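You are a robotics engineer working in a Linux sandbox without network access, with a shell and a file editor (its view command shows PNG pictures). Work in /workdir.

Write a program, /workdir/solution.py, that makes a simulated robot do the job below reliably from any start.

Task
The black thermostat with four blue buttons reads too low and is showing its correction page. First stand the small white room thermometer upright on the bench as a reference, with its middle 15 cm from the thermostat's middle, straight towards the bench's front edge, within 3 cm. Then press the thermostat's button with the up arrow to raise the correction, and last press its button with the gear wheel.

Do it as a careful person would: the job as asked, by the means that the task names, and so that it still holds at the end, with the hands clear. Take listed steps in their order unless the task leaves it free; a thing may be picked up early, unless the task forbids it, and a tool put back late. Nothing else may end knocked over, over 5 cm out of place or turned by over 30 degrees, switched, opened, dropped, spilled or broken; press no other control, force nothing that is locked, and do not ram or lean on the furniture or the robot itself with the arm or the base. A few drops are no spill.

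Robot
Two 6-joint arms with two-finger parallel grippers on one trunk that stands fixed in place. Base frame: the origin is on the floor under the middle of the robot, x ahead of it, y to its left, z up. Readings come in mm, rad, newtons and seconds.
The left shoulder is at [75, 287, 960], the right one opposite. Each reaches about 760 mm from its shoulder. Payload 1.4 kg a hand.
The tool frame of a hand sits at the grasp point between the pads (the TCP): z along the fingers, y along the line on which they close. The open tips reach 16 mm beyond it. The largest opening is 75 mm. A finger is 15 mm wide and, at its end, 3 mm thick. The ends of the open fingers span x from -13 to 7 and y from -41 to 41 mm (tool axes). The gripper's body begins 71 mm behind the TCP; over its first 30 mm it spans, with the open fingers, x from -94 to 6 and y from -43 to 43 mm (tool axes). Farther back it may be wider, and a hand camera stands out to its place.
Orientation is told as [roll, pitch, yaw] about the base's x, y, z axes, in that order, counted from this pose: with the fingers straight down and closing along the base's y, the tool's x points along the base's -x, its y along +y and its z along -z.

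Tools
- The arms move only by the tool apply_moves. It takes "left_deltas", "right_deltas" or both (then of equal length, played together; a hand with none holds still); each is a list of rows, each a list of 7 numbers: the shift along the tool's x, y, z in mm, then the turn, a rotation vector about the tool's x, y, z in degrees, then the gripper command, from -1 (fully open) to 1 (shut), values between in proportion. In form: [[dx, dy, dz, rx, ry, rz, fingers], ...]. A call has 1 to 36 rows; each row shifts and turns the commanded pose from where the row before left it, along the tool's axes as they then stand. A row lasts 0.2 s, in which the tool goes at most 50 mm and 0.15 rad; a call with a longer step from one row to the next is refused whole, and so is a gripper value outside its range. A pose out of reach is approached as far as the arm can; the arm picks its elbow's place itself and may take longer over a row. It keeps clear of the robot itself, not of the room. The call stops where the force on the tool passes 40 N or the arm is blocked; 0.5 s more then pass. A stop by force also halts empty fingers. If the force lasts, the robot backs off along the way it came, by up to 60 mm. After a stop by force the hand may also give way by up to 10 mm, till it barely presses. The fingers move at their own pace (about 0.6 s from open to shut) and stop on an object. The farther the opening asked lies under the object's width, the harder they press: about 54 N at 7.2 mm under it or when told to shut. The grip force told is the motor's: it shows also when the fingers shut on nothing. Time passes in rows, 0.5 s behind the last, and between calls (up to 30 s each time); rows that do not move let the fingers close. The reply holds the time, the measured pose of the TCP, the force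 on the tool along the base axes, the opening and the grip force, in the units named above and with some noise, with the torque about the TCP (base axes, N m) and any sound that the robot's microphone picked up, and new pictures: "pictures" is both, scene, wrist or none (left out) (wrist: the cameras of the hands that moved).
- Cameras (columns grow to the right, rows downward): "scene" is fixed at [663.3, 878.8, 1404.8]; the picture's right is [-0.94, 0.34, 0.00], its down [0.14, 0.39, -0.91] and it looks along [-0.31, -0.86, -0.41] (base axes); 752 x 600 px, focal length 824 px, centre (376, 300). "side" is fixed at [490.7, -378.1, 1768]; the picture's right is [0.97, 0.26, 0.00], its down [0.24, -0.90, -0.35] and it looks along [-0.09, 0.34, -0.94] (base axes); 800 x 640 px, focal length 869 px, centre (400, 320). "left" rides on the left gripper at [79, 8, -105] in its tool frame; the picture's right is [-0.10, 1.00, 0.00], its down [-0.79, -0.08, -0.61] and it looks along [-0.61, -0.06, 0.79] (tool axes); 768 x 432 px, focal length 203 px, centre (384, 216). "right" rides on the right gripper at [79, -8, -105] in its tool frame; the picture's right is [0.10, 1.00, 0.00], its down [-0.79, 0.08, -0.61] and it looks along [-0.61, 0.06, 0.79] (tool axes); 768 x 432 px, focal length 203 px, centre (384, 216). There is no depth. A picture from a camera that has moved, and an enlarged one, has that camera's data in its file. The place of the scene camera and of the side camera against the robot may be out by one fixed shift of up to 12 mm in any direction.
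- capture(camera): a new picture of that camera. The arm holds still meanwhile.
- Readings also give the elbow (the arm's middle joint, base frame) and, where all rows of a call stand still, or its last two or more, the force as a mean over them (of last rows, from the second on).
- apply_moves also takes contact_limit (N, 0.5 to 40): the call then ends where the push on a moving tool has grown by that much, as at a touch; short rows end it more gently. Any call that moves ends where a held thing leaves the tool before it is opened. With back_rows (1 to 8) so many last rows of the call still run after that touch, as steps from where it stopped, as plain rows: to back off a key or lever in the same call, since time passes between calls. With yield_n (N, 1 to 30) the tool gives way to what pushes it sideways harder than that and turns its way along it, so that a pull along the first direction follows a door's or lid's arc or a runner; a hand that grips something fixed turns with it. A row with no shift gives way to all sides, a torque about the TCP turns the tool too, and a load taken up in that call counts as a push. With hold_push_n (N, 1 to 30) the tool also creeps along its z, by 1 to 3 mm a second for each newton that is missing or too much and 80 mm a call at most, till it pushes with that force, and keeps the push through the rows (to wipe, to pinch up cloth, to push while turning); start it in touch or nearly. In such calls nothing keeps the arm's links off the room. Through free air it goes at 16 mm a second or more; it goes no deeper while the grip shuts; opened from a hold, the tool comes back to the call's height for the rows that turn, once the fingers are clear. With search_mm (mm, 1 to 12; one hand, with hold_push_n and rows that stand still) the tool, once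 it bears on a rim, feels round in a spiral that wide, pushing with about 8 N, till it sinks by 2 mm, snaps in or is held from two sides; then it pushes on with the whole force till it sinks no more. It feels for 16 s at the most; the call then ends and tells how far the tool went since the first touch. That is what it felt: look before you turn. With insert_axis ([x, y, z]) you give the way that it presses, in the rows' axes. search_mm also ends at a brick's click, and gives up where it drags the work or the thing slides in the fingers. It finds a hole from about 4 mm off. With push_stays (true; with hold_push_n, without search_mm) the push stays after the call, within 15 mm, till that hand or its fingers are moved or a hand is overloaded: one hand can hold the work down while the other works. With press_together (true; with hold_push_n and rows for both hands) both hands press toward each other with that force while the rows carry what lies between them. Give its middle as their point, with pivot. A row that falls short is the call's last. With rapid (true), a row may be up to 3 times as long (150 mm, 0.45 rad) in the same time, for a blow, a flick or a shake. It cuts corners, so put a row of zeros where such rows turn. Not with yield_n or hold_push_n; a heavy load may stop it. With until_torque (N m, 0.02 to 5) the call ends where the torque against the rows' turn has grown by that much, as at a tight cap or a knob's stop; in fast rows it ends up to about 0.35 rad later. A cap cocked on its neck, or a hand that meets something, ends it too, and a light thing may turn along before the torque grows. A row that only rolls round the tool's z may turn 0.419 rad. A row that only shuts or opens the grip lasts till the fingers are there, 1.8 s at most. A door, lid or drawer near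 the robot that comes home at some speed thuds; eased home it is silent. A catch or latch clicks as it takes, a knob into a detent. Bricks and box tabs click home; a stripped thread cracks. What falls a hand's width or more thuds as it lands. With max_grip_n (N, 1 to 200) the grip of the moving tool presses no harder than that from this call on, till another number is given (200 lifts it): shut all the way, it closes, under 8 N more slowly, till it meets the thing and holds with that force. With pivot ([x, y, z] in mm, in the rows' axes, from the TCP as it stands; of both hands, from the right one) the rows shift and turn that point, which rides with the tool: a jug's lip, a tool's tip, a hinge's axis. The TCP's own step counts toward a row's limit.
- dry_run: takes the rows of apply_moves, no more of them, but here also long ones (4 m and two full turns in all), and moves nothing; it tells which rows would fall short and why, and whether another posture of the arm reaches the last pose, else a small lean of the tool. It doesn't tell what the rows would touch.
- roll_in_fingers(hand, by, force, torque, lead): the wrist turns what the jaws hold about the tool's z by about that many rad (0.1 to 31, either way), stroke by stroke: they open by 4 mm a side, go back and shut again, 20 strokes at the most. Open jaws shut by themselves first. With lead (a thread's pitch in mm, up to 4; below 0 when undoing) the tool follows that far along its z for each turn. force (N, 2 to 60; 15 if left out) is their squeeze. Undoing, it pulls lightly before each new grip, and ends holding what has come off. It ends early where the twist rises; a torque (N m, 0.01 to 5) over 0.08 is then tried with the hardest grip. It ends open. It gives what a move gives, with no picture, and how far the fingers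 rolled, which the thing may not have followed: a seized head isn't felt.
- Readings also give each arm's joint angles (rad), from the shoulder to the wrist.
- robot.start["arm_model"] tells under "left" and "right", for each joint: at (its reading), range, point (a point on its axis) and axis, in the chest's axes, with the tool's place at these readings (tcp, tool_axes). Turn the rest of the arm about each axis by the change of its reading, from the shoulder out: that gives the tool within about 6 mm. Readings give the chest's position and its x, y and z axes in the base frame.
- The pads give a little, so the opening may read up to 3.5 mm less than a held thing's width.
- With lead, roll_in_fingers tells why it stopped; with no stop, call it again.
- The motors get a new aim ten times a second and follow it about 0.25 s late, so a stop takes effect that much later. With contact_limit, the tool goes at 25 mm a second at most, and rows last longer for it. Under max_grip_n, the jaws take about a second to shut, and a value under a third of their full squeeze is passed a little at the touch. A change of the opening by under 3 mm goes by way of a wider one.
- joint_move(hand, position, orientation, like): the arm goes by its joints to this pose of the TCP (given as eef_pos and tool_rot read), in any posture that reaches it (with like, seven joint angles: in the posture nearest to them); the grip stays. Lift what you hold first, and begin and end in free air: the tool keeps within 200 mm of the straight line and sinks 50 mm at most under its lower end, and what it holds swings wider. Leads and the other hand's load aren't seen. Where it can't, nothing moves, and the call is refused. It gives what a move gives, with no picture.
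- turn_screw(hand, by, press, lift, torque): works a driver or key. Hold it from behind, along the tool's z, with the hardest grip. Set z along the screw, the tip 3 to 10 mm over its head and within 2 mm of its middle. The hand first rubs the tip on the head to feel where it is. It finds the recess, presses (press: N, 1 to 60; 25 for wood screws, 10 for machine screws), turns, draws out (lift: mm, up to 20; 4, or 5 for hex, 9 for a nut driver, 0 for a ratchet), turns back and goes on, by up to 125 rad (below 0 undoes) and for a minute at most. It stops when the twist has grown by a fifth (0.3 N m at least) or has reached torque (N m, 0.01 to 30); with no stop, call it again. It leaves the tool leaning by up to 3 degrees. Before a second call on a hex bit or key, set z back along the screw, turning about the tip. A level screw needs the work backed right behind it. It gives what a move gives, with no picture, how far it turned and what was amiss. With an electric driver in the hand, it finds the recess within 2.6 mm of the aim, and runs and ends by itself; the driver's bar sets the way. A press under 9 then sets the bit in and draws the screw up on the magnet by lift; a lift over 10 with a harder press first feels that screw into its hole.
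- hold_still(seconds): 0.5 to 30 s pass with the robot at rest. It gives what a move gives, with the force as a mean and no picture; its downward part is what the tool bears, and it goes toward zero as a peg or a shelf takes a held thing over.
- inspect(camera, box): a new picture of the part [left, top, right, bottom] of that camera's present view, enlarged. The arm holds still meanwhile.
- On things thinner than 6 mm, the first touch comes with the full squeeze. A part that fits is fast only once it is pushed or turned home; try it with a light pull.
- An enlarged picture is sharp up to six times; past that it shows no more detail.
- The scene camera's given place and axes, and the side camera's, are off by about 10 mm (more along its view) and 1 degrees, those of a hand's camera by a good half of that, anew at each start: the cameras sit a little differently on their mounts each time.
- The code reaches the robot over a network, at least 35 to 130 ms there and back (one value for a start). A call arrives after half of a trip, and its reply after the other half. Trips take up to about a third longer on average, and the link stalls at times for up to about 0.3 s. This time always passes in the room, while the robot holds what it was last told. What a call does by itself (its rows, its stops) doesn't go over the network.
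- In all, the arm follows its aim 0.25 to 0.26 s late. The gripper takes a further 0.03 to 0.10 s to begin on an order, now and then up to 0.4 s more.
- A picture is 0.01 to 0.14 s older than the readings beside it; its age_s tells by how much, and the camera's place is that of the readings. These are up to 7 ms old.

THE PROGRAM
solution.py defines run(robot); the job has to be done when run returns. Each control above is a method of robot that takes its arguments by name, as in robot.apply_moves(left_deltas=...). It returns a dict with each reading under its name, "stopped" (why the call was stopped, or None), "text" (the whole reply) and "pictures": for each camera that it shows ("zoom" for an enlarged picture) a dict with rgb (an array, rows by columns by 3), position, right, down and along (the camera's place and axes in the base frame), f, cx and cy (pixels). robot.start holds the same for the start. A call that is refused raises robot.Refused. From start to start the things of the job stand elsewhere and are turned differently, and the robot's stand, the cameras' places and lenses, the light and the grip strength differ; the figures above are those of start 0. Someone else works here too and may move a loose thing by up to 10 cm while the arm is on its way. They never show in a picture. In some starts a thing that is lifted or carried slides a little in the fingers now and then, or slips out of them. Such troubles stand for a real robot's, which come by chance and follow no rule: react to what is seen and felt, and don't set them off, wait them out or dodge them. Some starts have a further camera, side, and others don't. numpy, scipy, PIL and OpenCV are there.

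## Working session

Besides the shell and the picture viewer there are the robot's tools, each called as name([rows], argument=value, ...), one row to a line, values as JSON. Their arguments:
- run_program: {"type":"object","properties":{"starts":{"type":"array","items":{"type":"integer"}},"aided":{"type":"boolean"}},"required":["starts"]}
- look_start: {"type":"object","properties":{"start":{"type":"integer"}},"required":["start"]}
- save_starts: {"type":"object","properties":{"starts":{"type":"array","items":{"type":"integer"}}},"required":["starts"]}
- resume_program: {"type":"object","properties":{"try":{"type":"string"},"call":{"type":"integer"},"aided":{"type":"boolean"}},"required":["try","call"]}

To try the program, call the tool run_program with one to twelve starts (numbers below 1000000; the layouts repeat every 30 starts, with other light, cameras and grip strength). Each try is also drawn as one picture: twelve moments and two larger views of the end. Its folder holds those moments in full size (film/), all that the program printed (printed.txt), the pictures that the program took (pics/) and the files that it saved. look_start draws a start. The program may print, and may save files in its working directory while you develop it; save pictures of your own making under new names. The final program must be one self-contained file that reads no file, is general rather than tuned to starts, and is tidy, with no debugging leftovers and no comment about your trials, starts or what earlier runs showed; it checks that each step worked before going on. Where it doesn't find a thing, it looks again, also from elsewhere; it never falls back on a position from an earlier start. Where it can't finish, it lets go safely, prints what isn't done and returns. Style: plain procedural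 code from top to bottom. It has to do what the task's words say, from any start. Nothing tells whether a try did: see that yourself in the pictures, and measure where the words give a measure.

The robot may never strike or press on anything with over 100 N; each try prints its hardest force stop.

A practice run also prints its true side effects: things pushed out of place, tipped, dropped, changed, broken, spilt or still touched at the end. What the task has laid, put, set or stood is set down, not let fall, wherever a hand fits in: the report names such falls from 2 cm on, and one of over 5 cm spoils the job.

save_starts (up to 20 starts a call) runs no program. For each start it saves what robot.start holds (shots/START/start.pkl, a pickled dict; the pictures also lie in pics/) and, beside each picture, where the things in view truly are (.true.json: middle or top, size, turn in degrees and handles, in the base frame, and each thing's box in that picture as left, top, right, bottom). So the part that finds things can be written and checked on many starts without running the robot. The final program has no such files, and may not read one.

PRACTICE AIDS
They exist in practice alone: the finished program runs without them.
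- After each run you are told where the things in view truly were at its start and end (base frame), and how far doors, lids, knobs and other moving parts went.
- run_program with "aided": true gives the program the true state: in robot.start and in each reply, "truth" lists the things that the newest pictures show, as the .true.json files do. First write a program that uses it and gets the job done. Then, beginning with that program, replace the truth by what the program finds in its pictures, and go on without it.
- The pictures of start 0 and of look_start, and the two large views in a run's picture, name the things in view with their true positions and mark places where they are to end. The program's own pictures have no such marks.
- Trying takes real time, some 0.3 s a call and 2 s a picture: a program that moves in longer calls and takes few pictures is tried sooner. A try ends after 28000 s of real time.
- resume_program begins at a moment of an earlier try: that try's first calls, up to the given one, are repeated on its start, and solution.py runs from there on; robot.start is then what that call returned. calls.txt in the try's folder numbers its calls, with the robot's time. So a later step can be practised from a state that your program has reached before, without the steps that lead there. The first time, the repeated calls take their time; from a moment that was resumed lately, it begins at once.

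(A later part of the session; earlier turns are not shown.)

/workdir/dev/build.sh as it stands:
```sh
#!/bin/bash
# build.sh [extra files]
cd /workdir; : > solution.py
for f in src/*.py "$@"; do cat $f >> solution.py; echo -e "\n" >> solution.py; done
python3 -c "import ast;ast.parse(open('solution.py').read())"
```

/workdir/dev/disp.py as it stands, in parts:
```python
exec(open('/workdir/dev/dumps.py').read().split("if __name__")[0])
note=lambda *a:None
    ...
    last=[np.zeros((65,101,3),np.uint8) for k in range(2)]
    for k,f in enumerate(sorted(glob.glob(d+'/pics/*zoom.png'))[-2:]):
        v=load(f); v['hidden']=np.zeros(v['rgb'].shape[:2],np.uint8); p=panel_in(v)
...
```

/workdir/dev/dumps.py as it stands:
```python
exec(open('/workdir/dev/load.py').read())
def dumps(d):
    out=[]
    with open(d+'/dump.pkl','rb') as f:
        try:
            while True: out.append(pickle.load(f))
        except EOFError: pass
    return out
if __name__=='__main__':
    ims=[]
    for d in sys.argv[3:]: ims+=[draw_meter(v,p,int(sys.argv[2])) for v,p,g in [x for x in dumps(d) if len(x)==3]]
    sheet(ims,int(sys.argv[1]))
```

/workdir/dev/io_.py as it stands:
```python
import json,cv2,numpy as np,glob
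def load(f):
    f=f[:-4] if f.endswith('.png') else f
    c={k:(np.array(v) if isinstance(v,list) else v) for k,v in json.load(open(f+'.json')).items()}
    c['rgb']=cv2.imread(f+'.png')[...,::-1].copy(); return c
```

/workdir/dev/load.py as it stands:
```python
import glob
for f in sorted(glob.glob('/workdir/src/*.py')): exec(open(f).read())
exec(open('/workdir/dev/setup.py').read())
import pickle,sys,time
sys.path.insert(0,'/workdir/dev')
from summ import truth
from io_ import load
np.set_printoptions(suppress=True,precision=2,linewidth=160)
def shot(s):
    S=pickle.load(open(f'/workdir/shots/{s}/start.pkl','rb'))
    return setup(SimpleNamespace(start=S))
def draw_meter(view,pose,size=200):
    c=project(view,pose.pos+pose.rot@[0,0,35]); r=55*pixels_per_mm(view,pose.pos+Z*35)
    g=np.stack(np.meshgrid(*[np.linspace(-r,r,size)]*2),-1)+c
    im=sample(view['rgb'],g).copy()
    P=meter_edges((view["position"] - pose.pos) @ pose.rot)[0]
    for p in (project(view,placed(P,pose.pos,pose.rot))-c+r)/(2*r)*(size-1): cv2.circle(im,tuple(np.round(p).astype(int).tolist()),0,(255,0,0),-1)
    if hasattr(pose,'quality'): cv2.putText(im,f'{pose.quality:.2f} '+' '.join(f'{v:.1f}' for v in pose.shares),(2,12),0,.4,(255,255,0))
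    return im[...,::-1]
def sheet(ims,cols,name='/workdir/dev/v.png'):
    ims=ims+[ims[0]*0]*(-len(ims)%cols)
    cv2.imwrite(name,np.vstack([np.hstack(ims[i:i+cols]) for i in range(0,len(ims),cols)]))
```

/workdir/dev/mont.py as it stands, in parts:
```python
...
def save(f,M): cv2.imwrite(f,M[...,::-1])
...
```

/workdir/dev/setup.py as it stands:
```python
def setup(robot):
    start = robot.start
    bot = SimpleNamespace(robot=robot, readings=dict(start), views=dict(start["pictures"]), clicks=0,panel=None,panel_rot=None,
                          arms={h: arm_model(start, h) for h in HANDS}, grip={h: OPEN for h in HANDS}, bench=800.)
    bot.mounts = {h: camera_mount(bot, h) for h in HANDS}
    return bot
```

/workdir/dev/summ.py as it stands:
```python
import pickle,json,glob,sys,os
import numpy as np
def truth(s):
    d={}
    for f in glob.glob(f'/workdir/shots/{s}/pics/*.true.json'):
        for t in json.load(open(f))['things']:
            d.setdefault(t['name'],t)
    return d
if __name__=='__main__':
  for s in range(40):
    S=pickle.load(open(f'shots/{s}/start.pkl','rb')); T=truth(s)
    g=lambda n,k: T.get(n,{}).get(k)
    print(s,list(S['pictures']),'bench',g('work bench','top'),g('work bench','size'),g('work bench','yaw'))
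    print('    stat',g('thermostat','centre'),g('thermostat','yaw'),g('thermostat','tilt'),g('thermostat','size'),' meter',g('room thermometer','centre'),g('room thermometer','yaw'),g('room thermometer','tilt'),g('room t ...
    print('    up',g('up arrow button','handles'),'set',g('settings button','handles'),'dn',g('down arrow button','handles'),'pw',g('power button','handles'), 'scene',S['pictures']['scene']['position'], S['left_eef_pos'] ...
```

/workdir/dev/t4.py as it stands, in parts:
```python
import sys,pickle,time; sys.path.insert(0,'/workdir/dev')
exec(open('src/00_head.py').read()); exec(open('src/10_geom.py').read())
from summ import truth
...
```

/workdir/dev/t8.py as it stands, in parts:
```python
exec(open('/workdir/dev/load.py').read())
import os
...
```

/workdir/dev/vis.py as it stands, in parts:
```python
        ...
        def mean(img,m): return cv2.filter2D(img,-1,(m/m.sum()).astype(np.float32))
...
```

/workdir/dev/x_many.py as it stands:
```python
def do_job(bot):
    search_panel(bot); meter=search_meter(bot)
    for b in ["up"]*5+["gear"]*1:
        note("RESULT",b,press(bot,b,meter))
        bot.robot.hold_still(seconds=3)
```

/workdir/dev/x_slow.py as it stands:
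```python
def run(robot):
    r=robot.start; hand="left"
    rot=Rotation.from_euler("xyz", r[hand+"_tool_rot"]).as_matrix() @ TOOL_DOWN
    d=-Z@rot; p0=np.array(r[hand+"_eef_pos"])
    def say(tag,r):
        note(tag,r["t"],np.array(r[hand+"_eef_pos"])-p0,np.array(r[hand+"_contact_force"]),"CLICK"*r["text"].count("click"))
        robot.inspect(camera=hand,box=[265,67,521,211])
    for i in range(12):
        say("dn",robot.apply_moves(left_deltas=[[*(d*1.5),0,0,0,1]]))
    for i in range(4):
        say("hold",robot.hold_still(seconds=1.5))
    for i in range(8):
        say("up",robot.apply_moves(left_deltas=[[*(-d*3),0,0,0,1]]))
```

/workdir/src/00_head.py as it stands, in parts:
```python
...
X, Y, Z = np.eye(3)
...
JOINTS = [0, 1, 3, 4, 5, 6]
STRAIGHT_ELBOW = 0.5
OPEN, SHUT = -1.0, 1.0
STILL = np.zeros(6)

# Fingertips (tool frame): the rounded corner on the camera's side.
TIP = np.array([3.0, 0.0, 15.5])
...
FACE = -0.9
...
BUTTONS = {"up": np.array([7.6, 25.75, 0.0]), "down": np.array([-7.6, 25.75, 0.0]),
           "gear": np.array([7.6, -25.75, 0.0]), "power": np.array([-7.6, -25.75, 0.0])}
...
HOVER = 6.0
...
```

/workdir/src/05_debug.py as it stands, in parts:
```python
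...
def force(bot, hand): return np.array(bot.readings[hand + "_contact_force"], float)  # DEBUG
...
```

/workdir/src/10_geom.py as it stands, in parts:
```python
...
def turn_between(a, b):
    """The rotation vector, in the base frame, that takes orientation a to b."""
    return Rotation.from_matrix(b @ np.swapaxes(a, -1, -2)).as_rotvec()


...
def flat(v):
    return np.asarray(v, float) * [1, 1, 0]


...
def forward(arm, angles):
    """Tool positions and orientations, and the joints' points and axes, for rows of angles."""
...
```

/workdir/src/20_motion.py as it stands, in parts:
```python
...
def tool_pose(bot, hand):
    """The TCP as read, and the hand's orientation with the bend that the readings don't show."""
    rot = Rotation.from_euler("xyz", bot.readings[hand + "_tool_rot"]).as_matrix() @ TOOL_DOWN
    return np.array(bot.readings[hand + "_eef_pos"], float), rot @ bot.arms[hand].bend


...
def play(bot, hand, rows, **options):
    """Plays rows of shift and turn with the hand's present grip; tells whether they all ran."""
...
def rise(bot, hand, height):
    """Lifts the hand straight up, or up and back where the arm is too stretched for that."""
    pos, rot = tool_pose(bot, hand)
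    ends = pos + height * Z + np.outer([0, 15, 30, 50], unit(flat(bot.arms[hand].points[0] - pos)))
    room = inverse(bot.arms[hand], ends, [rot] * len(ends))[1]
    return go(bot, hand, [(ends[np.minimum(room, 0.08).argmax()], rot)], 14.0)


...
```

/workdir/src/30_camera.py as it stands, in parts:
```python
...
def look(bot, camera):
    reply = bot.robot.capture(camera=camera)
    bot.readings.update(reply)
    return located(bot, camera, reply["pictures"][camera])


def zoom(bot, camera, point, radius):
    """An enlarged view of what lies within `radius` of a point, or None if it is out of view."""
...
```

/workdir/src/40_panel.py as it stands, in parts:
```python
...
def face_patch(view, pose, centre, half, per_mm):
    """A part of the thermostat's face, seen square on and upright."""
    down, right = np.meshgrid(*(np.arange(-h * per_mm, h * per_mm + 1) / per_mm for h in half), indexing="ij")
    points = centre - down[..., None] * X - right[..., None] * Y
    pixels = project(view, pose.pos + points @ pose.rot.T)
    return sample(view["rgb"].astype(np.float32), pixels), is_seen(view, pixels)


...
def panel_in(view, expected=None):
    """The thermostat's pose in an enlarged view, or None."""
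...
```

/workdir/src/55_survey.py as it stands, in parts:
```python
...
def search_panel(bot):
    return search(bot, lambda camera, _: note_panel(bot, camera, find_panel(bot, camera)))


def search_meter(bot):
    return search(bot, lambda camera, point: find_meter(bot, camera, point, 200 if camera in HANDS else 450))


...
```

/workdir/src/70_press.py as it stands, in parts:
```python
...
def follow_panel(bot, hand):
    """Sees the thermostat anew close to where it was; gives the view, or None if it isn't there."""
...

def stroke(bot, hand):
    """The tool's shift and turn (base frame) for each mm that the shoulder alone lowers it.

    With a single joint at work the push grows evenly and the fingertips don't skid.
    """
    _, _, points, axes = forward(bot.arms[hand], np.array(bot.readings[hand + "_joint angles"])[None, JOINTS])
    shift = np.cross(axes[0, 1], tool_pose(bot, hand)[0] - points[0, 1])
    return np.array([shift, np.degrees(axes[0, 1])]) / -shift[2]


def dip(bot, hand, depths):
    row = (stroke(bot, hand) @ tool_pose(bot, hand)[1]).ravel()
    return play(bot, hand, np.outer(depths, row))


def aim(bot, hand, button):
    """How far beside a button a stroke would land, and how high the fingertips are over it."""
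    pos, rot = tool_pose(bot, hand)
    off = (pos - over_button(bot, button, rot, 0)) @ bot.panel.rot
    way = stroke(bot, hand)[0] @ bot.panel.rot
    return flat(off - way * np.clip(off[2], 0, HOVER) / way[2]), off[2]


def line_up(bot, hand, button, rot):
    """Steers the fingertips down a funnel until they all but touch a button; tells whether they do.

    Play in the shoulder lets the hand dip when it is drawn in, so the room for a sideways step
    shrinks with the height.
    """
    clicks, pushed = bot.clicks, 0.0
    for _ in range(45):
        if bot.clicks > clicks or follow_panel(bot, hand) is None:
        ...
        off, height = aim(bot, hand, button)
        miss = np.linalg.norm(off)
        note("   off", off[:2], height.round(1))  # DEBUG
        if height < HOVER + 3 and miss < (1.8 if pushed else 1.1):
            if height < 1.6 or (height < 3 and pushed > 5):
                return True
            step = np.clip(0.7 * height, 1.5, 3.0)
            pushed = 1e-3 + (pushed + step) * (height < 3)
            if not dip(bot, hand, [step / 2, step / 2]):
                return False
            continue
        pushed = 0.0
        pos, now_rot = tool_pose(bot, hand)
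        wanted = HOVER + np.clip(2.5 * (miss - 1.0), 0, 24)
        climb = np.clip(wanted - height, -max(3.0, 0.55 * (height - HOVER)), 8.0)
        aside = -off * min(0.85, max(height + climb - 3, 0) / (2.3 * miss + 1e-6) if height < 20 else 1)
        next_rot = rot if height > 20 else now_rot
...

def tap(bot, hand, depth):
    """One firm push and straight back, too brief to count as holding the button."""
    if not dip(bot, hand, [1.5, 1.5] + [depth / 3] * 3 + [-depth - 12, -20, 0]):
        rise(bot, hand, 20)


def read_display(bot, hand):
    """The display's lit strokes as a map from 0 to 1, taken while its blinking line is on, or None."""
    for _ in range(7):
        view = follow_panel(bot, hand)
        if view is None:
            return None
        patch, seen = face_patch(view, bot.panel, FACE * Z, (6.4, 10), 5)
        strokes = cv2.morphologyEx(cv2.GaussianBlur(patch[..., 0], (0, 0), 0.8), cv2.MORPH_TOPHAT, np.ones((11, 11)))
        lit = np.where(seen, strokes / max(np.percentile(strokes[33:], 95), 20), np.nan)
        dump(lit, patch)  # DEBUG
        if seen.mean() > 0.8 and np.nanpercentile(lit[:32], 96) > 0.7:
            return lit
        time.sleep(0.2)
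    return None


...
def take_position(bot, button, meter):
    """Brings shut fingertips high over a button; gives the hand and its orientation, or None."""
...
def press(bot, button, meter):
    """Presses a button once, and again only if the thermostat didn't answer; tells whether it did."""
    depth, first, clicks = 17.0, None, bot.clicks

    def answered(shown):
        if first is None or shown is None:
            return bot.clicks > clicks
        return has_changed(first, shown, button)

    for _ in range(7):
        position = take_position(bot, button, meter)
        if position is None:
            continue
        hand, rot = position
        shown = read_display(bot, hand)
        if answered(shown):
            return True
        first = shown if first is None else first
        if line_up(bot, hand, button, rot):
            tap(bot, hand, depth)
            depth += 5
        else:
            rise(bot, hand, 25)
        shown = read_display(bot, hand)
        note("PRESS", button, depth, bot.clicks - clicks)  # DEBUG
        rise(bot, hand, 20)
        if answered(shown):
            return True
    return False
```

```bash
cd /workdir; cat > dev/zd.py <<'E'
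exec(open('/workdir/dev/load.py').read())
note=lambda *a:None
ims=[];p=None
for i,f in enumerate(sorted(glob.glob(sys.argv[1]+'/pics/*zoom.png'))[-int(sys.argv[2]):]):
    v=load(f); v['hidden']=np.zeros(v['rgb'].shape[:2],np.uint8); p=panel_in(v,p) or p
    im=face_patch(v,p,FACE*Z,(6.4,10),4)[0][...,::-1].astype(np.uint8).copy() if p else np.zeros((53,81,3),np.uint8)
    cv2.putText(im,str(i),(0,50),0,.35,(0,0,255)); ims.append(cv2.resize(im,(81,52)))
sheet(ims,16)
E
python3 dev/zd.py runs/012_start15 24
```

```text
(no output)
```

View /workdir/dev/v.png

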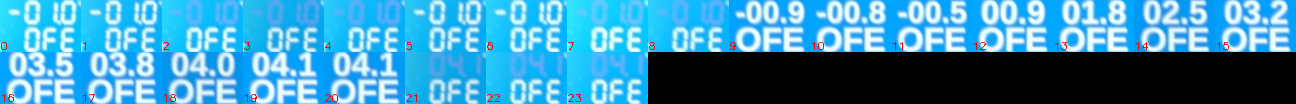

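```bash
cd /workdir; python3 - <<'E'
import json
c=json.load(open('/workdir/runs/011_start15/pics/123_zoom.json')); k=c['f']/203.4
print(c['f'],384-c['cx']/k,216-c['cy']/k,768/k)
E
sed -i 's/box=\[265,67,521,211\]/box=[256,90,576,270]/; s/range(12)/range(14)/; s/range(8)/range(12)/; s/range(4)/range(6)/; s/seconds=1.5/seconds=0.5/' dev/x_slow.py; bash dev/build.sh dev/x_slow.py
```

```text
574.4 236.51375348189413 80.02228412256267 271.95543175487467
```

resume_program(try="runs/011_start15", call=105)

```text
start 15: the program ran to its end; ended at 163 s after 64 calls; force stops 0; side effects: none; picture: runs/014_start15/film.png
truly, at the start (base frame, mm): room thermometer middle [550.0, -147.0, 829.0], turned 134.0 degrees; work bench top [700.0, 100.0, 800.0], turned -90.0 degrees; up arrow button middle [659.0, 191.0, 857.0], slid to -0.0 (shut 0.0, open 1.0); settings button middle [650.0, 141.0, 856.0], slid to -0.0 (shut 0.0, open 1.0); down arrow button middle [644.0, 194.0, 858.0], slid to -0.0 (shut 0.0, open 1.0); power button middle [635.0, 143.0, 856.0], slid to -0.0 (shut 0.0, open 1.0); heater lead middle [619.0, 195.0, 807.0]; heater lock ring middle [631.0, 119.0, 833.0], turned to 0.0 degrees (shut 0.0, open 360.0); heater plug middle [630.0, 109.0, 833.0], turned 115.0 degrees; thermostat middle [646.0, 169.0, 830.0], turned -100.0 degrees; sensor housing middle [687.0, 163.0, 830.0], slid to 0.0 (shut 0.0, open 0.0); unit button middle [554.0, -143.0, 858.0], slid to -0.0 (shut 0.0, open 2.0); sensor cap middle [701.0, 161.0, 830.0], turned -100.0 degrees; supply lead middle [681.0, 86.0, 807.0]
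truly, at the end (base frame, mm): room thermometer middle [502.0, 169.0, 829.0], turned -146.0 degrees; work bench top [700.0, 100.0, 800.0], turned -90.0 degrees; up arrow button middle [661.0, 191.0, 858.0], slid to -0.0 (shut 0.0, open 1.0); settings button middle [654.0, 140.0, 856.0], slid to -0.0 (shut 0.0, open 1.0); power button middle [639.0, 142.0, 856.0], slid to -0.0 (shut 0.0, open 1.0); output socket middle [636.0, 121.0, 833.0], slid to -0.0 (shut 0.0, open 0.0); heater lock ring middle [636.0, 118.0, 833.0], turned to 0.0 degrees (shut 0.0, open 360.0); heater plug middle [634.0, 107.0, 833.0], turned 110.0 degrees; thermostat middle [649.0, 169.0, 830.0], turned -98.0 degrees; down arrow button middle [646.0, 193.0, 858.0], slid to -0.0 (shut 0.0, open 1.0); sensor housing middle [690.0, 164.0, 830.0], slid to 0.0 (shut 0.0, open 0.0); sensor cap middle [704.0, 162.0, 830.0], turned -98.0 degrees; heater lead middle [621.0, 194.0, 807.0]; supply lead middle [681.0, 86.0, 807.0]; unit button middle [499.0, 174.0, 858.0], slid to -0.0 (shut 0.0, open 2.0); socket switch middle [927.0, 200.0, 835.0], turned to 12.0 degrees (shut -12.0, open 12.0)
truly, parts that move: up arrow button slides from 0 (shut) to 1 (open) mm: -0 at the start, -0 to -0 on the way, -0 at the end; settings button slides from 0 (shut) to 1 (open) mm: -0 at the start, -0 to 0.8 on the way, -0 at the end; down arrow button slides from 0 (shut) to 1 (open) mm: -0 at the start, -0 to -0 on the way, -0 at the end; power button slides from 0 (shut) to 1 (open) mm: -0 at the start, -0 to -0 on the way, -0 at the end; heater lock ring turns from 0 (shut) to 360 (open) degrees: 0 at the start, 0 to 0 on the way, 0 at the end; sensor housing slides from 0 (shut) to 0 (open) mm: 0 at the start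, 0 to 0 on the way, 0 at the end; unit button slides from 0 (shut) to 2 (open) mm: -0 at the start, -0 to -0 on the way, -0 at the end; output socket slides from 0 (shut) to 0 (open) mm: 0 at the start, 0 to 0 on the way, -0 at the end
```

```bash
cd /workdir; cat runs/014_start15/log.txt | sed 's/  */ /g' | paste - - ; python3 dev/zd.py runs/014_start15 32
```

```text
dn 135.7 [-0.2 -0.5 -0.7] [0.7 0.5 2.1] 	dn 136.6 [ 0.1 -0.7 -1.2] [-0.5 1.2 1.5] 
dn 137.4 [ 0.4 -0.8 -2.2] [0. 0.7 2.4] 	dn 138.3 [ 1.5 -0.7 -4.2] [-4.1 2.2 1.8] 
dn 139.1 [ 1.7 -0.7 -4.1] [ 0.7 -0.1 2.5] 	dn 139.9 [ 2.2 -0.5 -4.5] [-0.4 0.5 3.7] CLICK
dn 140.8 [ 3.1 -0.6 -4.5] [ 0.9 -1. 1.9] 	dn 141.6 [ 3.3 -0.6 -4.5] [0. 0.4 2.8] 
dn 142.4 [ 3.8 -0.8 -5. ] [-1.5 1.1 2.5] CLICK	dn 143.3 [ 4. -1. -5.2] [-0.6 1. 3.6] 
dn 144.2 [ 4.3 -1.1 -5.2] [-1.3 0.8 3. ] 	dn 145.0 [ 5. -0.8 -5.8] [-5.1 1.6 2.9] 
dn 145.8 [ 5.9 -1.4 -5.4] [-0.9 1.2 4.1] 	dn 146.6 [ 6.6 -0.5 -6. ] [-4.8 2. 4. ] 
hold 147.7 [ 6.3 -1.2 -5.8] [-2.1 0.1 3.5] 	hold 148.8 [ 6.4 -1.2 -5.9] [-1.8 0.4 4.5] 
hold 149.9 [ 6.4 -1.2 -5.9] [-0.8 1.5 4.9] 	hold 151.0 [ 6.5 -1.2 -5.9] [-2.5 0.4 4.3] 
hold 152.1 [ 6.6 -1.3 -5.9] [-1.4 1.1 3.5] 	hold 153.2 [ 6.6 -1.3 -5.9] [-1.6 0.2 4.6] 
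up 154.1 [ 6.6 -1.3 -5.6] [1. 0.1 3.1] 	up 154.9 [ 6.7 -1.3 -5.5] [-1. 1.2 1.9] 
up 155.7 [ 6.5 -1.5 -5.5] [-5.3 1.7 0.7] 	up 156.5 [ 6. -1.5 -5.4] [-2.9 0.7 1.2] 
up 157.3 [ 5.4 -1.2 -4.7] [-3.7 1.8 0.5] 	up 158.2 [ 4.5 -1.3 -4.3] [-5.8 2.8 0.6] 
up 159.0 [ 3.8 -1. -4. ] [-3.1 1.8 -0.5] 	up 159.8 [ 2.4 -0.9 -3.7] [-2.8 1.3 -0.8] 
up 160.6 [ 1.7 -0.5 -3.3] [-0.6 0.2 -2.1] 	up 161.5 [ 0.2 0.5 -3.3] [-0.8 0.2 -1.6] 
up 162.3 [-2.1 1. -3.8] [-8.8 3.9 -2.4] 	up 163.1 [-2.2 1. -1.5] [ 5. -2.1 -1.5] 
```

View /workdir/dev/v.png

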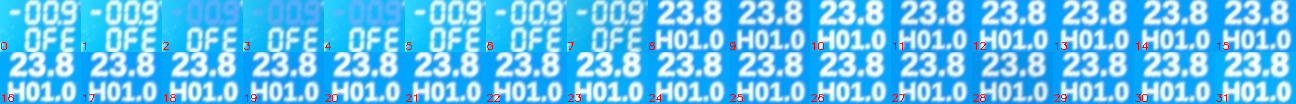

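```bash
cd /workdir; python3 - <<'E'
exec(open('/workdir/dev/load.py').read())
T=truth(0); print(T['up arrow button']); print(T['thermostat'])
for s in range(30):
    t=truth(s).get('thermostat'); print(s,t and t.get('tilt'),end='; ')
E
```

```text
{'name': 'up arrow button', 'centre': [569.0, 124.0, 859.0], 'handles': [[569.0, 124.0, 861.0]], 'moves': 'slides', 'axis': [-0.04, 0.05, -1.0], 'now': -0.0, 'shut_open': [0.0, 1.0], 'box': [572, 225, 579, 232]}
{'name': 'thermostat', 'centre': [558.0, 101.0, 832.0], 'size': [94.0, 69.0, 57.0], 'yaw': -92.0, 'tilt': 4, 'foot_top_z': [800.0, 864.0], 'box': [519, 203, 601, 304]}
0 4; 1 2; 2 0; 3 0; 4 0; 5 None; 6 3; 7 0; 8 4; 9 3; 10 0; 11 2; 12 2; 13 None; 14 4; 15 2; 16 2; 17 2; 18 2; 19 0; 20 4; 21 0; 22 4; 23 2; 24 0; 25 2; 26 3; 27 0; 28 0; 29 2; 
```

```bash
cd /workdir; cat > dev/x_map.py <<'E'
def travel(bot,hand,name):
    for cam in (hand,"side","scene"):
        if cam!=hand or not any(t["name"]==name for t in bot.readings.get("truth",[])): look(bot,cam)
        for t in bot.readings.get("truth",[]):
            if t["name"]==name: return t["now"]
    return np.nan
def do_job(bot):
    search_panel(bot); meter=search_meter(bot)
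    base=BUTTONS["up"].copy(); real=dict(BUTTONS)
    global over_button
    ob=over_button
    for dx,dy in [(0,0),(2.5,0),(-2.5,0),(0,2.5),(0,-2.5),(0,0)]:
        over_button=lambda b,n,r,h: ob(b,n,r,h)+b.panel.rot@[dx,dy,0]
        hand,rot=take_position(bot,"up",meter)
        ok=line_up(bot,hand,"up",rot)
        note("TRY",dx,dy,ok,-Z@rot)
        for step in [2]*11+[-4]*6:
            c=bot.clicks; dip(bot,hand,[step]); follow_panel(bot,hand)
            off,h=aim(bot,hand,"up")
            note("ST",f"{step}: {off[0]+dx:.1f},{off[1]+dy:.1f},{h:.1f} q={travel(bot,hand,'up arrow button')}"+"C"*(bot.clicks-c))
        dip(bot,hand,[-25,0]); rise(bot,hand,20)
E
bash dev/build.sh dev/x_map.py
```

```text
(no output)
```

run_program(starts=[19], aided=true)

```text
start 19: the program ran to its end; ended at 230 s after 361 calls; force stops 0; side effects: none; picture: runs/015_start19/film.png
truly, at the start (base frame, mm): room thermometer middle [547.0, -27.0, 829.0], turned 51.0 degrees; work bench top [700.0, 100.0, 800.0], turned -90.0 degrees; up arrow button middle [647.0, 70.0, 855.0], slid to -0.0 (shut 0.0, open 1.0); settings button middle [647.0, 18.0, 855.0], slid to -0.0 (shut 0.0, open 1.0); unit button middle [552.0, -31.0, 858.0], slid to -0.0 (shut 0.0, open 2.0); heater lead middle [558.0, -100.0, 817.0]; down arrow button middle [632.0, 70.0, 855.0], slid to -0.0 (shut 0.0, open 1.0); power button middle [632.0, 18.0, 855.0], slid to -0.0 (shut 0.0, open 1.0); thermostat middle [639.0, 45.0, 828.0], turned -90.0 degrees; heater plug middle [633.0, -18.0, 832.0], turned 93.0 degrees; fan lock ring middle [615.0, -175.0, 808.0], turned to 360.0 degrees (shut 0.0, open 360.0); heater lock ring middle [633.0, -7.0, 832.0], turned to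 0.0 degrees (shut 0.0, open 360.0); fan plug middle [616.0, -185.0, 807.0], turned 8.0 degrees
truly, at the end (base frame, mm): room thermometer middle [547.0, -27.0, 829.0], turned 51.0 degrees; work bench top [700.0, 100.0, 800.0], turned -90.0 degrees; up arrow button middle [659.0, 68.0, 855.0], slid to -0.0 (shut 0.0, open 1.0); settings button middle [653.0, 17.0, 855.0], slid to -0.0 (shut 0.0, open 1.0); pencil middle [680.0, -512.0, 804.0], turned -4.0 degrees
truly, parts that move: up arrow button slides from 0 (shut) to 1 (open) mm: -0 at the start, -0 to 0.8 on the way, -0 at the end; settings button slides from 0 (shut) to 1 (open) mm: -0 at the start, -0 to -0 on the way, -0 at the end; unit button slides from 0 (shut) to 2 (open) mm: -0 at the start, -0 to -0 on the way, -0 at the end; down arrow button slides from 0 (shut) to 1 (open) mm: -0 at the start, -0 to -0 on the way, -0 at the end; power button slides from 0 (shut) to 1 (open) mm: -0 at the start, -0 to -0 on the way, -0 at the end; fan lock ring turns from 0 (shut) to 360 (open) degrees: 360 at the start, 360 to 360 on the way, 360 at the end; heater lock ring turns from 0 (shut) to 360 (open) degrees: 0 at the start, 0 to 0 on the way, 0 at the end; sensor housing slides from 0 (shut) to 0 (open) mm: 0 at the start, 0 to 0 on the way, 0 at the end
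Done.
```

```bash
cd /workdir; grep -E "^TRY|^ST" runs/015_start19/log.txt | tr '\n' '|' | sed 's/TRY/\nTRY/g; s/ST -\?[24]: //g; s/q=//g'
```

```text
TRY 0 0 True [0.34 0.59 0.73]|-0.8,1.1,0.8 -0.0|-0.4,1.0,0.5 0.1|-0.3,1.0,0.6 -0.0|0.0,0.9,0.7 -0.0|0.1,0.9,0.4 0.2|0.5,0.8,-0.2 0.6C|1.3,0.5,-0.3 0.7C|1.7,0.3,-0.1 0.6|2.4,0.1,0.1 0.4|2.5,0.1,-0.4 0.8|4.0,-0.5,-0.5 -0.0|4.0,-0.5,-0.5 -0.0|4.0,-0.5,-0.5 -0.0|3.8,-0.5,-0.5 -0.0|3.7,-0.4,-0.4 -0.0|3.8,-0.4,-0.5 -0.0|3.6,-0.4,-0.3 -0.0|
TRY 2.5 0 True [0.23 0.64 0.73]|2.5,0.3,1.4 -0.0|2.8,0.3,0.5 -0.0|3.2,0.1,0.2 -0.0|4.1,-0.1,-0.5 -0.0|4.1,-0.2,-0.6 -0.0|4.1,-0.2,-0.6 -0.0|4.2,-0.3,-0.5 -0.0|4.2,-0.3,-0.6 -0.0|4.2,-0.5,-0.6 -0.0|4.3,-0.5,-0.6 -0.0|4.3,-0.6,-0.6 -0.0|4.3,-0.6,-0.6 -0.0|4.3,-0.6,-0.6 -0.0|4.3,-0.7,-0.5 -0.0|4.3,-0.7,-0.6 -0.0|4.3,-0.7,-0.6 -0.0|3.9,-0.6,-0.5 -0.0|
TRY -2.5 0 True [0.25 0.69 0.68]|-2.5,0.6,0.5 -0.0|-2.3,0.6,0.5 -0.0|-2.1,0.5,0.5 0.0|-1.1,0.3,0.5 -0.0|-0.4,0.1,0.3 0.2|0.4,-0.1,0.3 0.1|1.3,-0.7,-0.1 0.4|3.4,-1.2,-0.6 0.1C|3.6,-1.3,-0.6 -0.0|3.7,-1.3,-0.6 -0.0|3.9,-1.4,-0.6 -0.0|3.8,-1.4,-0.6 -0.0|3.8,-1.4,-0.6 -0.0|3.9,-1.4,-0.6 -0.0|3.8,-1.4,-0.6 -0.0|3.9,-1.0,-0.6 -0.0|3.8,-1.0,-0.6 -0.0|
TRY 0 2.5 True [0.23 0.64 0.73]|0.2,1.1,0.7 -0.0|0.8,0.8,0.4 0.1|1.1,0.7,-0.0 0.4C|1.7,0.5,-0.0 0.5C|1.7,0.5,0.2 0.3|1.8,0.4,0.2 0.3|2.0,0.3,-0.4 0.8|2.1,0.3,-0.4 0.8|2.0,0.3,-0.4 0.8|2.1,0.2,-0.5 0.8|2.1,0.2,-0.5 0.8|2.2,0.2,-0.5 0.8|2.1,0.2,-0.3 0.7|1.9,0.3,0.3 0.2|2.0,0.3,0.4 0.1|2.0,0.3,0.4 0.1|1.4,0.4,0.6 -0.0|
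TRY 0 -2.5 True [0.25 0.69 0.68]|2.1,-2.0,0.3 -0.0|2.6,-2.2,-0.1 -0.0|2.9,-2.3,-0.3 -0.0|3.3,-2.4,-0.6 -0.0|3.8,-2.6,-0.6 -0.0|3.9,-2.6,-0.6 -0.0|4.2,-2.6,-0.6 -0.0|4.4,-3.0,-0.6 -0.0|4.5,-3.9,-0.6 -0.0|4.4,-4.3,-0.6 -0.0|4.3,-6.5,-0.6 -0.0|4.3,-6.4,-0.6 -0.0|4.3,-6.3,-0.6 -0.0|4.2,-6.2,-0.6 -0.0|4.3,-6.2,-0.6 -0.0|4.1,-6.0,-0.6 -0.0|3.8,-5.9,-0.6 -0.0|
TRY 0 0 True [0.23 0.64 0.73]|-0.0,1.0,0.6 -0.0|0.2,1.0,0.7 -0.0|0.6,0.8,0.6 -0.0|0.7,0.8,0.3 0.2|0.8,0.7,0.1 0.3|1.0,0.7,-0.1 0.5C|1.1,0.6,0.2 0.3|1.2,0.6,-0.3 0.6|1.3,0.5,-0.3 0.6|1.3,0.5,-0.5 0.8|1.3,0.5,-0.5 0.8|1.3,0.5,-0.5 0.8|1.4,0.5,-0.4 0.8|1.2,0.5,0.5 0.0|1.2,0.5,0.5 0.0|1.2,0.5,0.5 0.0|1.2,0.5,0.3 0.2|
```

```bash
cd /workdir; cat > dev/x_stiff.py <<'E'
def do_job(bot):
    search_panel(bot); meter=search_meter(bot)
    hand,rot=take_position(bot,"up",meter); rise(bot,hand,25)
    arm=bot.arms[hand]; rng=np.random.default_rng(0); cmd=np.zeros(6); out=[]
    q0=np.array(bot.readings[hand+"_joint angles"])[JOINTS]
    for i in range(60):
        new=rng.uniform(-1,1,6)*[.02,.025,.025,.05,.05,.05]
        p,r,_,_=forward(arm,q0+np.array([cmd,new]))
        row=np.r_[r[0].T@(p[1]-p[0]),np.degrees(r[0].T@turn_between(r[0],r[1]))]
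        play(bot,hand,[row/2,row/2]+[STILL]*5); cmd=new
        q=np.array(bot.readings[hand+"_joint angles"])[JOINTS]
        tcp,_,pts,ax=forward(arm,q[None])
        F=force(bot,hand); T=np.array(bot.readings[hand+"_ft_torque"])
        tau=np.cross(ax[0],(tcp[0]-pts[0])/1000)@F+ax[0]@T
        out.append([cmd,q-q0,tau,np.cross(ax[0],(tcp[0]-pts[0])/1000)[:,2]])
    np.save("stiff.npy",out)
E
bash dev/build.sh dev/x_stiff.py
```

```text
(no output)
```

run_program(starts=[19])

```text
start 19: the program ran to its end; ended at 164 s after 85 calls; force stops 0; side effects: none; picture: runs/016_start19/film.png
truly, at the start (base frame, mm): room thermometer middle [547.0, -27.0, 829.0], turned 51.0 degrees; work bench top [700.0, 100.0, 800.0], turned -90.0 degrees; up arrow button middle [647.0, 70.0, 855.0], slid to -0.0 (shut 0.0, open 1.0); settings button middle [647.0, 18.0, 855.0], slid to -0.0 (shut 0.0, open 1.0); unit button middle [552.0, -31.0, 858.0], slid to -0.0 (shut 0.0, open 2.0); heater lead middle [558.0, -100.0, 817.0]; down arrow button middle [632.0, 70.0, 855.0], slid to -0.0 (shut 0.0, open 1.0); power button middle [632.0, 18.0, 855.0], slid to -0.0 (shut 0.0, open 1.0); thermostat middle [639.0, 45.0, 828.0], turned -90.0 degrees; heater plug middle [633.0, -18.0, 832.0], turned 93.0 degrees; fan lock ring middle [615.0, -175.0, 808.0], turned to 360.0 degrees (shut 0.0, open 360.0); heater lock ring middle [633.0, -7.0, 832.0], turned to 0.0 degrees (shut 0.0, open 360.0); fan plug middle [616.0, -185.0, 807.0], turned 8.0 degrees
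truly, at the end (base frame, mm): room thermometer middle [547.0, -27.0, 829.0], turned 51.0 degrees; work bench top [700.0, 100.0, 800.0], turned -90.0 degrees; up arrow button middle [647.0, 70.0, 855.0], slid to -0.0 (shut 0.0, open 1.0); settings button middle [647.0, 18.0, 855.0], slid to -0.0 (shut 0.0, open 1.0); pencil middle [680.0, -512.0, 804.0], turned -4.0 degrees
truly, parts that move: up arrow button slides from 0 (shut) to 1 (open) mm: -0 at the start, -0 to -0 on the way, -0 at the end; settings button slides from 0 (shut) to 1 (open) mm: -0 at the start, -0 to -0 on the way, -0 at the end; unit button slides from 0 (shut) to 2 (open) mm: -0 at the start, -0 to -0 on the way, -0 at the end; down arrow button slides from 0 (shut) to 1 (open) mm: -0 at the start, -0 to -0 on the way, -0 at the end; power button slides from 0 (shut) to 1 (open) mm: -0 at the start, -0 to -0 on the way, -0 at the end; fan lock ring turns from 0 (shut) to 360 (open) degrees: 360 at the start, 360 to 360 on the way, 360 at the end; heater lock ring turns from 0 (shut) to 360 (open) degrees: 0 at the start, 0 to 0 on the way, 0 at the end; sensor housing slides from 0 (shut) to 0 (open) mm: 0 at the start, 0 to 0 on the way, 0 at the end
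Done.
```

```bash
cd /workdir; python3 - <<'E'
import numpy as np
np.set_printoptions(suppress=True,precision=3,linewidth=160)
D=np.load('runs/016_start19/stiff.npy'); cmd,q,tau,arm=D.transpose(1,0,2)
for i in range(6):
    e=cmd[:,i]-q[:,i]; A=np.c_[e,q[:,i],np.ones(len(e))]; c=np.linalg.lstsq(A,-tau[:,i],rcond=None)[0]
    print(i,'kp',c.round(2),'res',(A@c+tau[:,i]).std().round(3),'tau std',tau[:,i].std().round(3),'err pct',np.percentile(e,[5,25,50,75,95]),'lever',arm[0,i].round(3))
E
```

```text
0 kp [44.13  5.77 -0.39] res 0.329 tau std 0.392 err pct [0.003 0.006 0.009 0.013 0.016] lever -0.0
1 kp [15.32 19.32 -0.11] res 0.666 tau std 0.707 err pct [0.008 0.023 0.04  0.056 0.078] lever -0.62
2 kp [48.28 35.83  0.51] res 0.715 tau std 0.991 err pct [-0.092 -0.071 -0.054 -0.028 -0.011] lever -0.422
3 kp [-13.56  -2.7    0.08] res 0.737 tau std 0.754 err pct [-0.009  0.001  0.006  0.015  0.023] lever -0.169
4 kp [0.8  0.83 0.  ] res 0.106 tau std 0.108 err pct [-0.009 -0.006 -0.001  0.003  0.01 ] lever 0.0
5 kp [6.   1.15 0.01] res 0.133 tau std 0.144 err pct [-0.011 -0.007 -0.003  0.002  0.006] lever 0.029
```

```bash
cd /workdir; python3 - <<'E'
import numpy as np
np.set_printoptions(suppress=True,precision=3,linewidth=160)
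D=np.load('runs/016_start19/stiff.npy'); cmd,q,tau,arm=D.transpose(1,0,2)
t=np.arange(60)
for i in range(6):
    e=cmd[:,i]-q[:,i]; e=e-np.polyval(np.polyfit(t,e,2),t); d=np.r_[0,np.diff(cmd[:,i])]
    A=np.c_[e,q[:,i]-q[:,i].mean(),np.sign(d),np.ones(len(e)),t]; c=np.linalg.lstsq(A,-tau[:,i],rcond=None)[0]
    big=np.abs(d)>np.percentile(np.abs(d),50)
    print(i,'fit',c.round(2),'res',(A@c+tau[:,i]).std().round(3),'e std',e.std().round(4),'lag',(e*np.sign(d))[big].mean().round(4),(e*np.sign(d))[big].std().round(4),'tau lag',(-(tau[:,i]-tau[:,i].mean())*np.sign(d))[big].mean().round(3))
E
```

```text
0 fit [56.59  6.12 -0.06 -0.1   0.  ] res 0.322 e std 0.0042 lag 0.0048 0.002 tau lag 0.287
1 fit [21.39 16.64 -0.09 -0.59  0.01] res 0.662 e std 0.0124 lag 0.0122 0.0072 tau lag 0.159
2 fit [55.57 25.65  0.16  1.36 -0.05] res 0.675 e std 0.0093 lag 0.0051 0.0088 tau lag 0.808
3 fit [-2.69 -4.92  0.03  0.35 -0.01] res 0.723 e std 0.0077 lag 0.0062 0.0062 tau lag -0.207
4 fit [ 4.57  1.06 -0.03  0.01 -0.  ] res 0.104 e std 0.0061 lag 0.0063 0.0032 tau lag 0.013
5 fit [ 3.94  0.99  0.02 -0.05  0.  ] res 0.13 e std 0.0053 lag 0.0054 0.0028 tau lag 0.037
```

```bash
cd /workdir; cat > dev/x_map2.py <<'E'
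def travel(bot,hand,name):
    for cam in (hand,"side","scene"):
        if cam!=hand or not any(t["name"]==name for t in bot.readings.get("truth",[])): look(bot,cam)
        for t in bot.readings.get("truth",[]):
            if t["name"]==name: return t["now"]
    return np.nan
def push_row(bot,hand,give):
    _,_,points,axes=forward(bot.arms[hand],np.array(bot.readings[hand+"_joint angles"])[None,JOINTS])
    pos,rot=tool_pose(bot,hand)
    shifts=np.cross(axes[0],pos+rot@TIP-points[0])
    dq=-shifts[:,2]*give; dq/=-(dq@shifts)[2]
    return np.r_[dq@np.cross(axes[0],pos-points[0])@rot,np.degrees(dq@axes[0])@rot],dq
def do_job(bot):
    search_panel(bot); meter=search_meter(bot)
    for give in ([1,1,1,2,8,8],[1,1,1,4,8,8],[1,1,1,8,8,8],[1,1,0,8,8,8]):
        hand,rot=take_position(bot,"up",meter)
        ok=line_up(bot,hand,"up",rot)
        row,dq=push_row(bot,hand,np.array(give)); q0=np.array(bot.readings[hand+"_joint angles"])[JOINTS]
        note("TRY",give,ok,dq*1000*30)
        for i,step in enumerate([3]*10+[-6]*7):
            c=bot.clicks; play(bot,hand,[row*step]); follow_panel(bot,hand)
            off,h=aim(bot,hand,"up")
            note("ST",f"{step}: {off[0]:.1f},{off[1]:.1f},{h:.1f} q={travel(bot,hand,'up arrow button')}"+"C"*(bot.clicks-c))
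            if i in(4,9): note("ST",(np.array(bot.readings[hand+"_joint angles"])[JOINTS]-q0)*1000,force(bot,hand))
        dip(bot,hand,[-25,0]); rise(bot,hand,20)
E
bash dev/build.sh dev/x_map2.py
```

```text
(no output)
```

run_program(starts=[19], aided=true)

```text
start 19: the program ran to its end; ended at 161 s after 234 calls; force stops 0; side effects: none; picture: runs/017_start19/film.png
truly, at the start (base frame, mm): room thermometer middle [547.0, -27.0, 829.0], turned 51.0 degrees; work bench top [700.0, 100.0, 800.0], turned -90.0 degrees; up arrow button middle [647.0, 70.0, 855.0], slid to -0.0 (shut 0.0, open 1.0); settings button middle [647.0, 18.0, 855.0], slid to -0.0 (shut 0.0, open 1.0); unit button middle [552.0, -31.0, 858.0], slid to -0.0 (shut 0.0, open 2.0); heater lead middle [558.0, -100.0, 817.0]; down arrow button middle [632.0, 70.0, 855.0], slid to -0.0 (shut 0.0, open 1.0); power button middle [632.0, 18.0, 855.0], slid to -0.0 (shut 0.0, open 1.0); thermostat middle [639.0, 45.0, 828.0], turned -90.0 degrees; heater plug middle [633.0, -18.0, 832.0], turned 93.0 degrees; fan lock ring middle [615.0, -175.0, 808.0], turned to 360.0 degrees (shut 0.0, open 360.0); heater lock ring middle [633.0, -7.0, 832.0], turned to 0.0 degrees (shut 0.0, open 360.0); fan plug middle [616.0, -185.0, 807.0], turned 8.0 degrees
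truly, at the end (base frame, mm): room thermometer middle [547.0, -27.0, 829.0], turned 51.0 degrees; work bench top [700.0, 100.0, 800.0], turned -90.0 degrees; up arrow button middle [648.0, 70.0, 855.0], slid to -0.0 (shut 0.0, open 1.0); settings button middle [648.0, 18.0, 855.0], slid to -0.0 (shut 0.0, open 1.0); pencil middle [680.0, -512.0, 804.0], turned -4.0 degrees
truly, parts that move: up arrow button slides from 0 (shut) to 1 (open) mm: -0 at the start, -0 to 0.8 on the way, -0 at the end; settings button slides from 0 (shut) to 1 (open) mm: -0 at the start, -0 to -0 on the way, -0 at the end; unit button slides from 0 (shut) to 2 (open) mm: -0 at the start, -0 to -0 on the way, -0 at the end; down arrow button slides from 0 (shut) to 1 (open) mm: -0 at the start, -0 to -0 on the way, -0 at the end; power button slides from 0 (shut) to 1 (open) mm: -0 at the start, -0 to -0 on the way, -0 at the end; fan lock ring turns from 0 (shut) to 360 (open) degrees: 360 at the start, 360 to 360 on the way, 360 at the end; heater lock ring turns from 0 (shut) to 360 (open) degrees: 0 at the start, 0 to 0 on the way, 0 at the end; sensor housing slides from 0 (shut) to 0 (open) mm: 0 at the start, 0 to 0 on the way, 0 at the end
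Done.
```

```bash
cd /workdir; grep -E "^TRY|^ST" runs/017_start19/log.txt | tr '\n' '|' | sed 's/TRY/\nTRY/g; s/ST -\?[36]: //g; s/q=//g; s/  */ /g'
```

```text
TRY [1, 1, 1, 2, 8, 8] True [ 0. 30.57 19.89 15.23 17.55 -11.76]|-0.0,0.3,1.1 -0.0|-0.1,0.5,0.6 -0.0|0.0,0.5,0.5 -0.0|0.1,0.5,0.5 -0.0|0.4,0.4,0.1 0.3C|ST [ 0. 2. 3. -10. 0. 0.] [-10.4 1.9 2. ]|0.5,0.3,-0.3 0.6|0.6,0.3,-0.5 0.7|0.6,0.3,-0.6 0.8|0.6,0.3,-0.6 0.8|0.7,0.3,-0.7 0.8|ST [ -1. 6. 5. -21. 0. -5.] [-11.2 1.8 3.7]|0.7,0.3,-0.6 0.8|0.7,0.3,-0.6 0.8|0.5,0.3,0.2 0.2|0.6,0.3,0.4 0.1|0.3,0.6,0.6 -0.0|0.3,0.5,1.1 -0.0|0.5,0.4,3.1 -0.0|
TRY [1, 1, 1, 4, 8, 8] True [ 0. 27.2 18.24 30.67 -5.75 -10.77]|0.1,-0.3,0.7 -0.0|0.5,-0.5,0.6 -0.0|0.7,-0.5,0.5 -0.0|0.7,-0.5,0.5 -0.0|1.3,-0.7,0.5 0.0|ST [ -2. 5. -10. 7. -2. -3.] [-0.2 -0.4 3. ]|1.6,-0.6,0.5 0.0|2.2,-0.8,-0.0 0.4C|3.5,-1.3,-0.6 0.1C|3.5,-1.2,-0.6 0.1|3.5,-1.3,-0.6 0.1|ST [-2. 11. -5. -9. -2. -9.] [-2.2 0. 3.8]|3.5,-1.3,-0.6 0.1|3.5,-1.2,-0.5 0.0|3.5,-1.2,-0.5 0.0|3.6,-1.2,-0.5 -0.0|3.7,-1.2,-0.5 -0.0|5.3,-1.8,1.5 -0.0|6.1,-1.4,2.7 -0.0|
TRY [1, 1, 1, 8, 8, 8] True [ 0. 24.1 15.85 50.3 -12.94 -9.62]|0.9,-1.2,0.6 -0.0|0.9,-1.2,0.5 -0.0|1.1,-1.4,0.5 0.0|1.7,-1.7,-0.2 0.5C|1.6,-1.8,-0.2 0.6|ST [ 0. 0. 10. -19. 0. 3.] [-0.7 1.1 1.1]|0.9,-1.5,-0.3 0.6|0.9,-1.5,-0.4 0.8|1.0,-1.7,-0.5 0.8|1.2,-2.0,-0.5 0.8|1.8,-2.3,-0.6 0.8|ST [ 0. 4. 7. -16. -2. 5.] [ 0.9 -0.1 4.7]|1.5,-2.1,-0.5 0.8|1.3,-2.2,-0.4 0.7|1.8,-2.5,0.1 0.3|2.0,-2.7,0.4 -0.0|1.7,-2.6,0.6 -0.0|1.8,-2.4,0.6 -0.0|4.1,-3.4,4.1 -0.0|
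TRY [1, 1, 0, 8, 8, 8] True [ 0. 29.29 0. 66.51 -6.15 -11.91]|-0.9,0.7,0.6 -0.0|-0.8,0.7,0.6 -0.0|-0.7,0.9,0.5 -0.0|-0.8,0.9,0.3 0.2|-0.4,0.8,0.1 0.4C|ST [ 2. 7. -5. 4. 0. -2.] [-9.2 5. 2.4]|-0.3,0.9,0.0 0.4|-0.6,1.1,-0.4 0.7C|-0.4,1.0,-0.5 0.8|-0.4,1.1,-0.5 0.8|-0.5,1.0,-0.5 0.8|ST [ 2. 7. -3. 4. 0. -2.] [-3.5 1.4 2.9]|0.2,0.7,-0.5 0.8|0.4,0.8,0.0 0.4|1.3,0.5,0.1 0.4C|1.6,1.0,0.4 0.1|1.8,0.9,0.6 -0.0|2.4,0.7,1.3 -0.0|4.5,-0.1,2.9 -0.0|
```

```bash
cd /workdir; python3 - <<'E'
p='src/70_press.py'; s=open(p).read()
a=s.index("def stroke"); b=s.index("def line_up")
s=s[:a]+'''def stroke(bot, hand, give):
    """The row that sends the fingertips 1 mm lower, each joint turning by its lever times its `give`."""
    _, _, points, axes = forward(bot.arms[hand], np.array(bot.readings[hand + "_joint angles"])[None, JOINTS])
    pos, rot = tool_pose(bot, hand)
    levers = np.cross(axes[0], pos + rot @ TIP - points[0])[:, 2]
    angles = -levers * give / (levers ** 2 @ give)
    return np.r_[angles @ np.cross(axes[0], pos - points[0]) @ rot, np.degrees(angles @ axes[0]) @ rot]


def aim(bot, hand, button):
    """How far beside a button the shoulder would set the fingertips down, and how high they are."""
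    pos, rot = tool_pose(bot, hand)
    off = (pos - over_button(bot, button, rot, 0)) @ bot.panel.rot
    way = rot @ stroke(bot, hand, SHOULDER_ALONE)[:3] @ bot.panel.rot
    return flat(off - way * np.clip(off[2], 0, HOVER) / way[2]), off[2]


'''+s[b:]
s=s.replace("if not dip(bot, hand, [step / 2, step / 2]):","if not play(bot, hand, [stroke(bot, hand, SHOULDER_ALONE) * step / 2] * 2):")
a=s.index("def tap"); b=s.index("def read_display")
s=s[:a]+'''def tap(bot, hand, depth):
    """One firm push and straight back, too brief to count as holding the button.

    Each soft joint is wound up by just what a downward force needs, so the fingertips don't skid.
    """
    push, lift = stroke(bot, hand, JOINT_GIVE), -stroke(bot, hand, SHOULDER_ALONE)
    if not play(bot, hand, [depth * push, STILL, 20 * lift - depth * push, 15 * lift, STILL], rapid=True):
        rise(bot, hand, 20)


'''+s[b:]
s=s.replace("depth, first, clicks = 17.0,","depth, first, clicks = 36.0,")
open(p,'w').write(s)
p='src/00_head.py'; s=open(p).read()
s=s.replace("STRAIGHT_ELBOW = 0.5\n","STRAIGHT_ELBOW = 0.5\nJOINT_GIVE = np.array([1.0, 1.0, 1.0, 4.0, 8.0, 8.0])\nSHOULDER_ALONE = np.array([0.0, 1.0, 0.0, 0.0, 0.0, 0.0])\n")
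open(p,'w').write(s)
E
sed -i 's/\["up"\]\*5+\["gear"\]\*1/["up"]*6+["gear"]*8/' dev/x_many.py
cat > dev/disp2.py <<'E'
exec(open('/workdir/dev/dumps.py').read().split("if __name__")[0])
rows=[]
for d in sys.argv[1:]:
    D=[x for x in dumps(d) if len(x)==3 and isinstance(x[0],str)]
    r=[]
    for b,lit,c in D:
        im=np.repeat(np.clip(np.nan_to_num(lit if lit is not None else np.zeros((65,101)),nan=.5),0,1)[...,None]*255,3,2).astype(np.uint8)
        cv2.putText(im,b[0]+str(c),(0,40),0,.45,(0,0,255)); r.append(im)
    rows.append(r)
n=max(map(len,rows))
im=np.vstack([np.hstack(r+[r[0]*0]*(n-len(r))) for r in rows])
cv2.imwrite('/workdir/dev/v.png',cv2.resize(im,None,fx=.8,fy=.8,interpolation=cv2.INTER_AREA))
E
sed -i 's/^        note("PRESS", button, depth, bot.clicks - clicks)  # DEBUG/&\n        dump(button, shown, bot.clicks - clicks)  # DEBUG/' src/70_press.py
bash dev/build.sh dev/x_many.py
```

```text
(no output)
```

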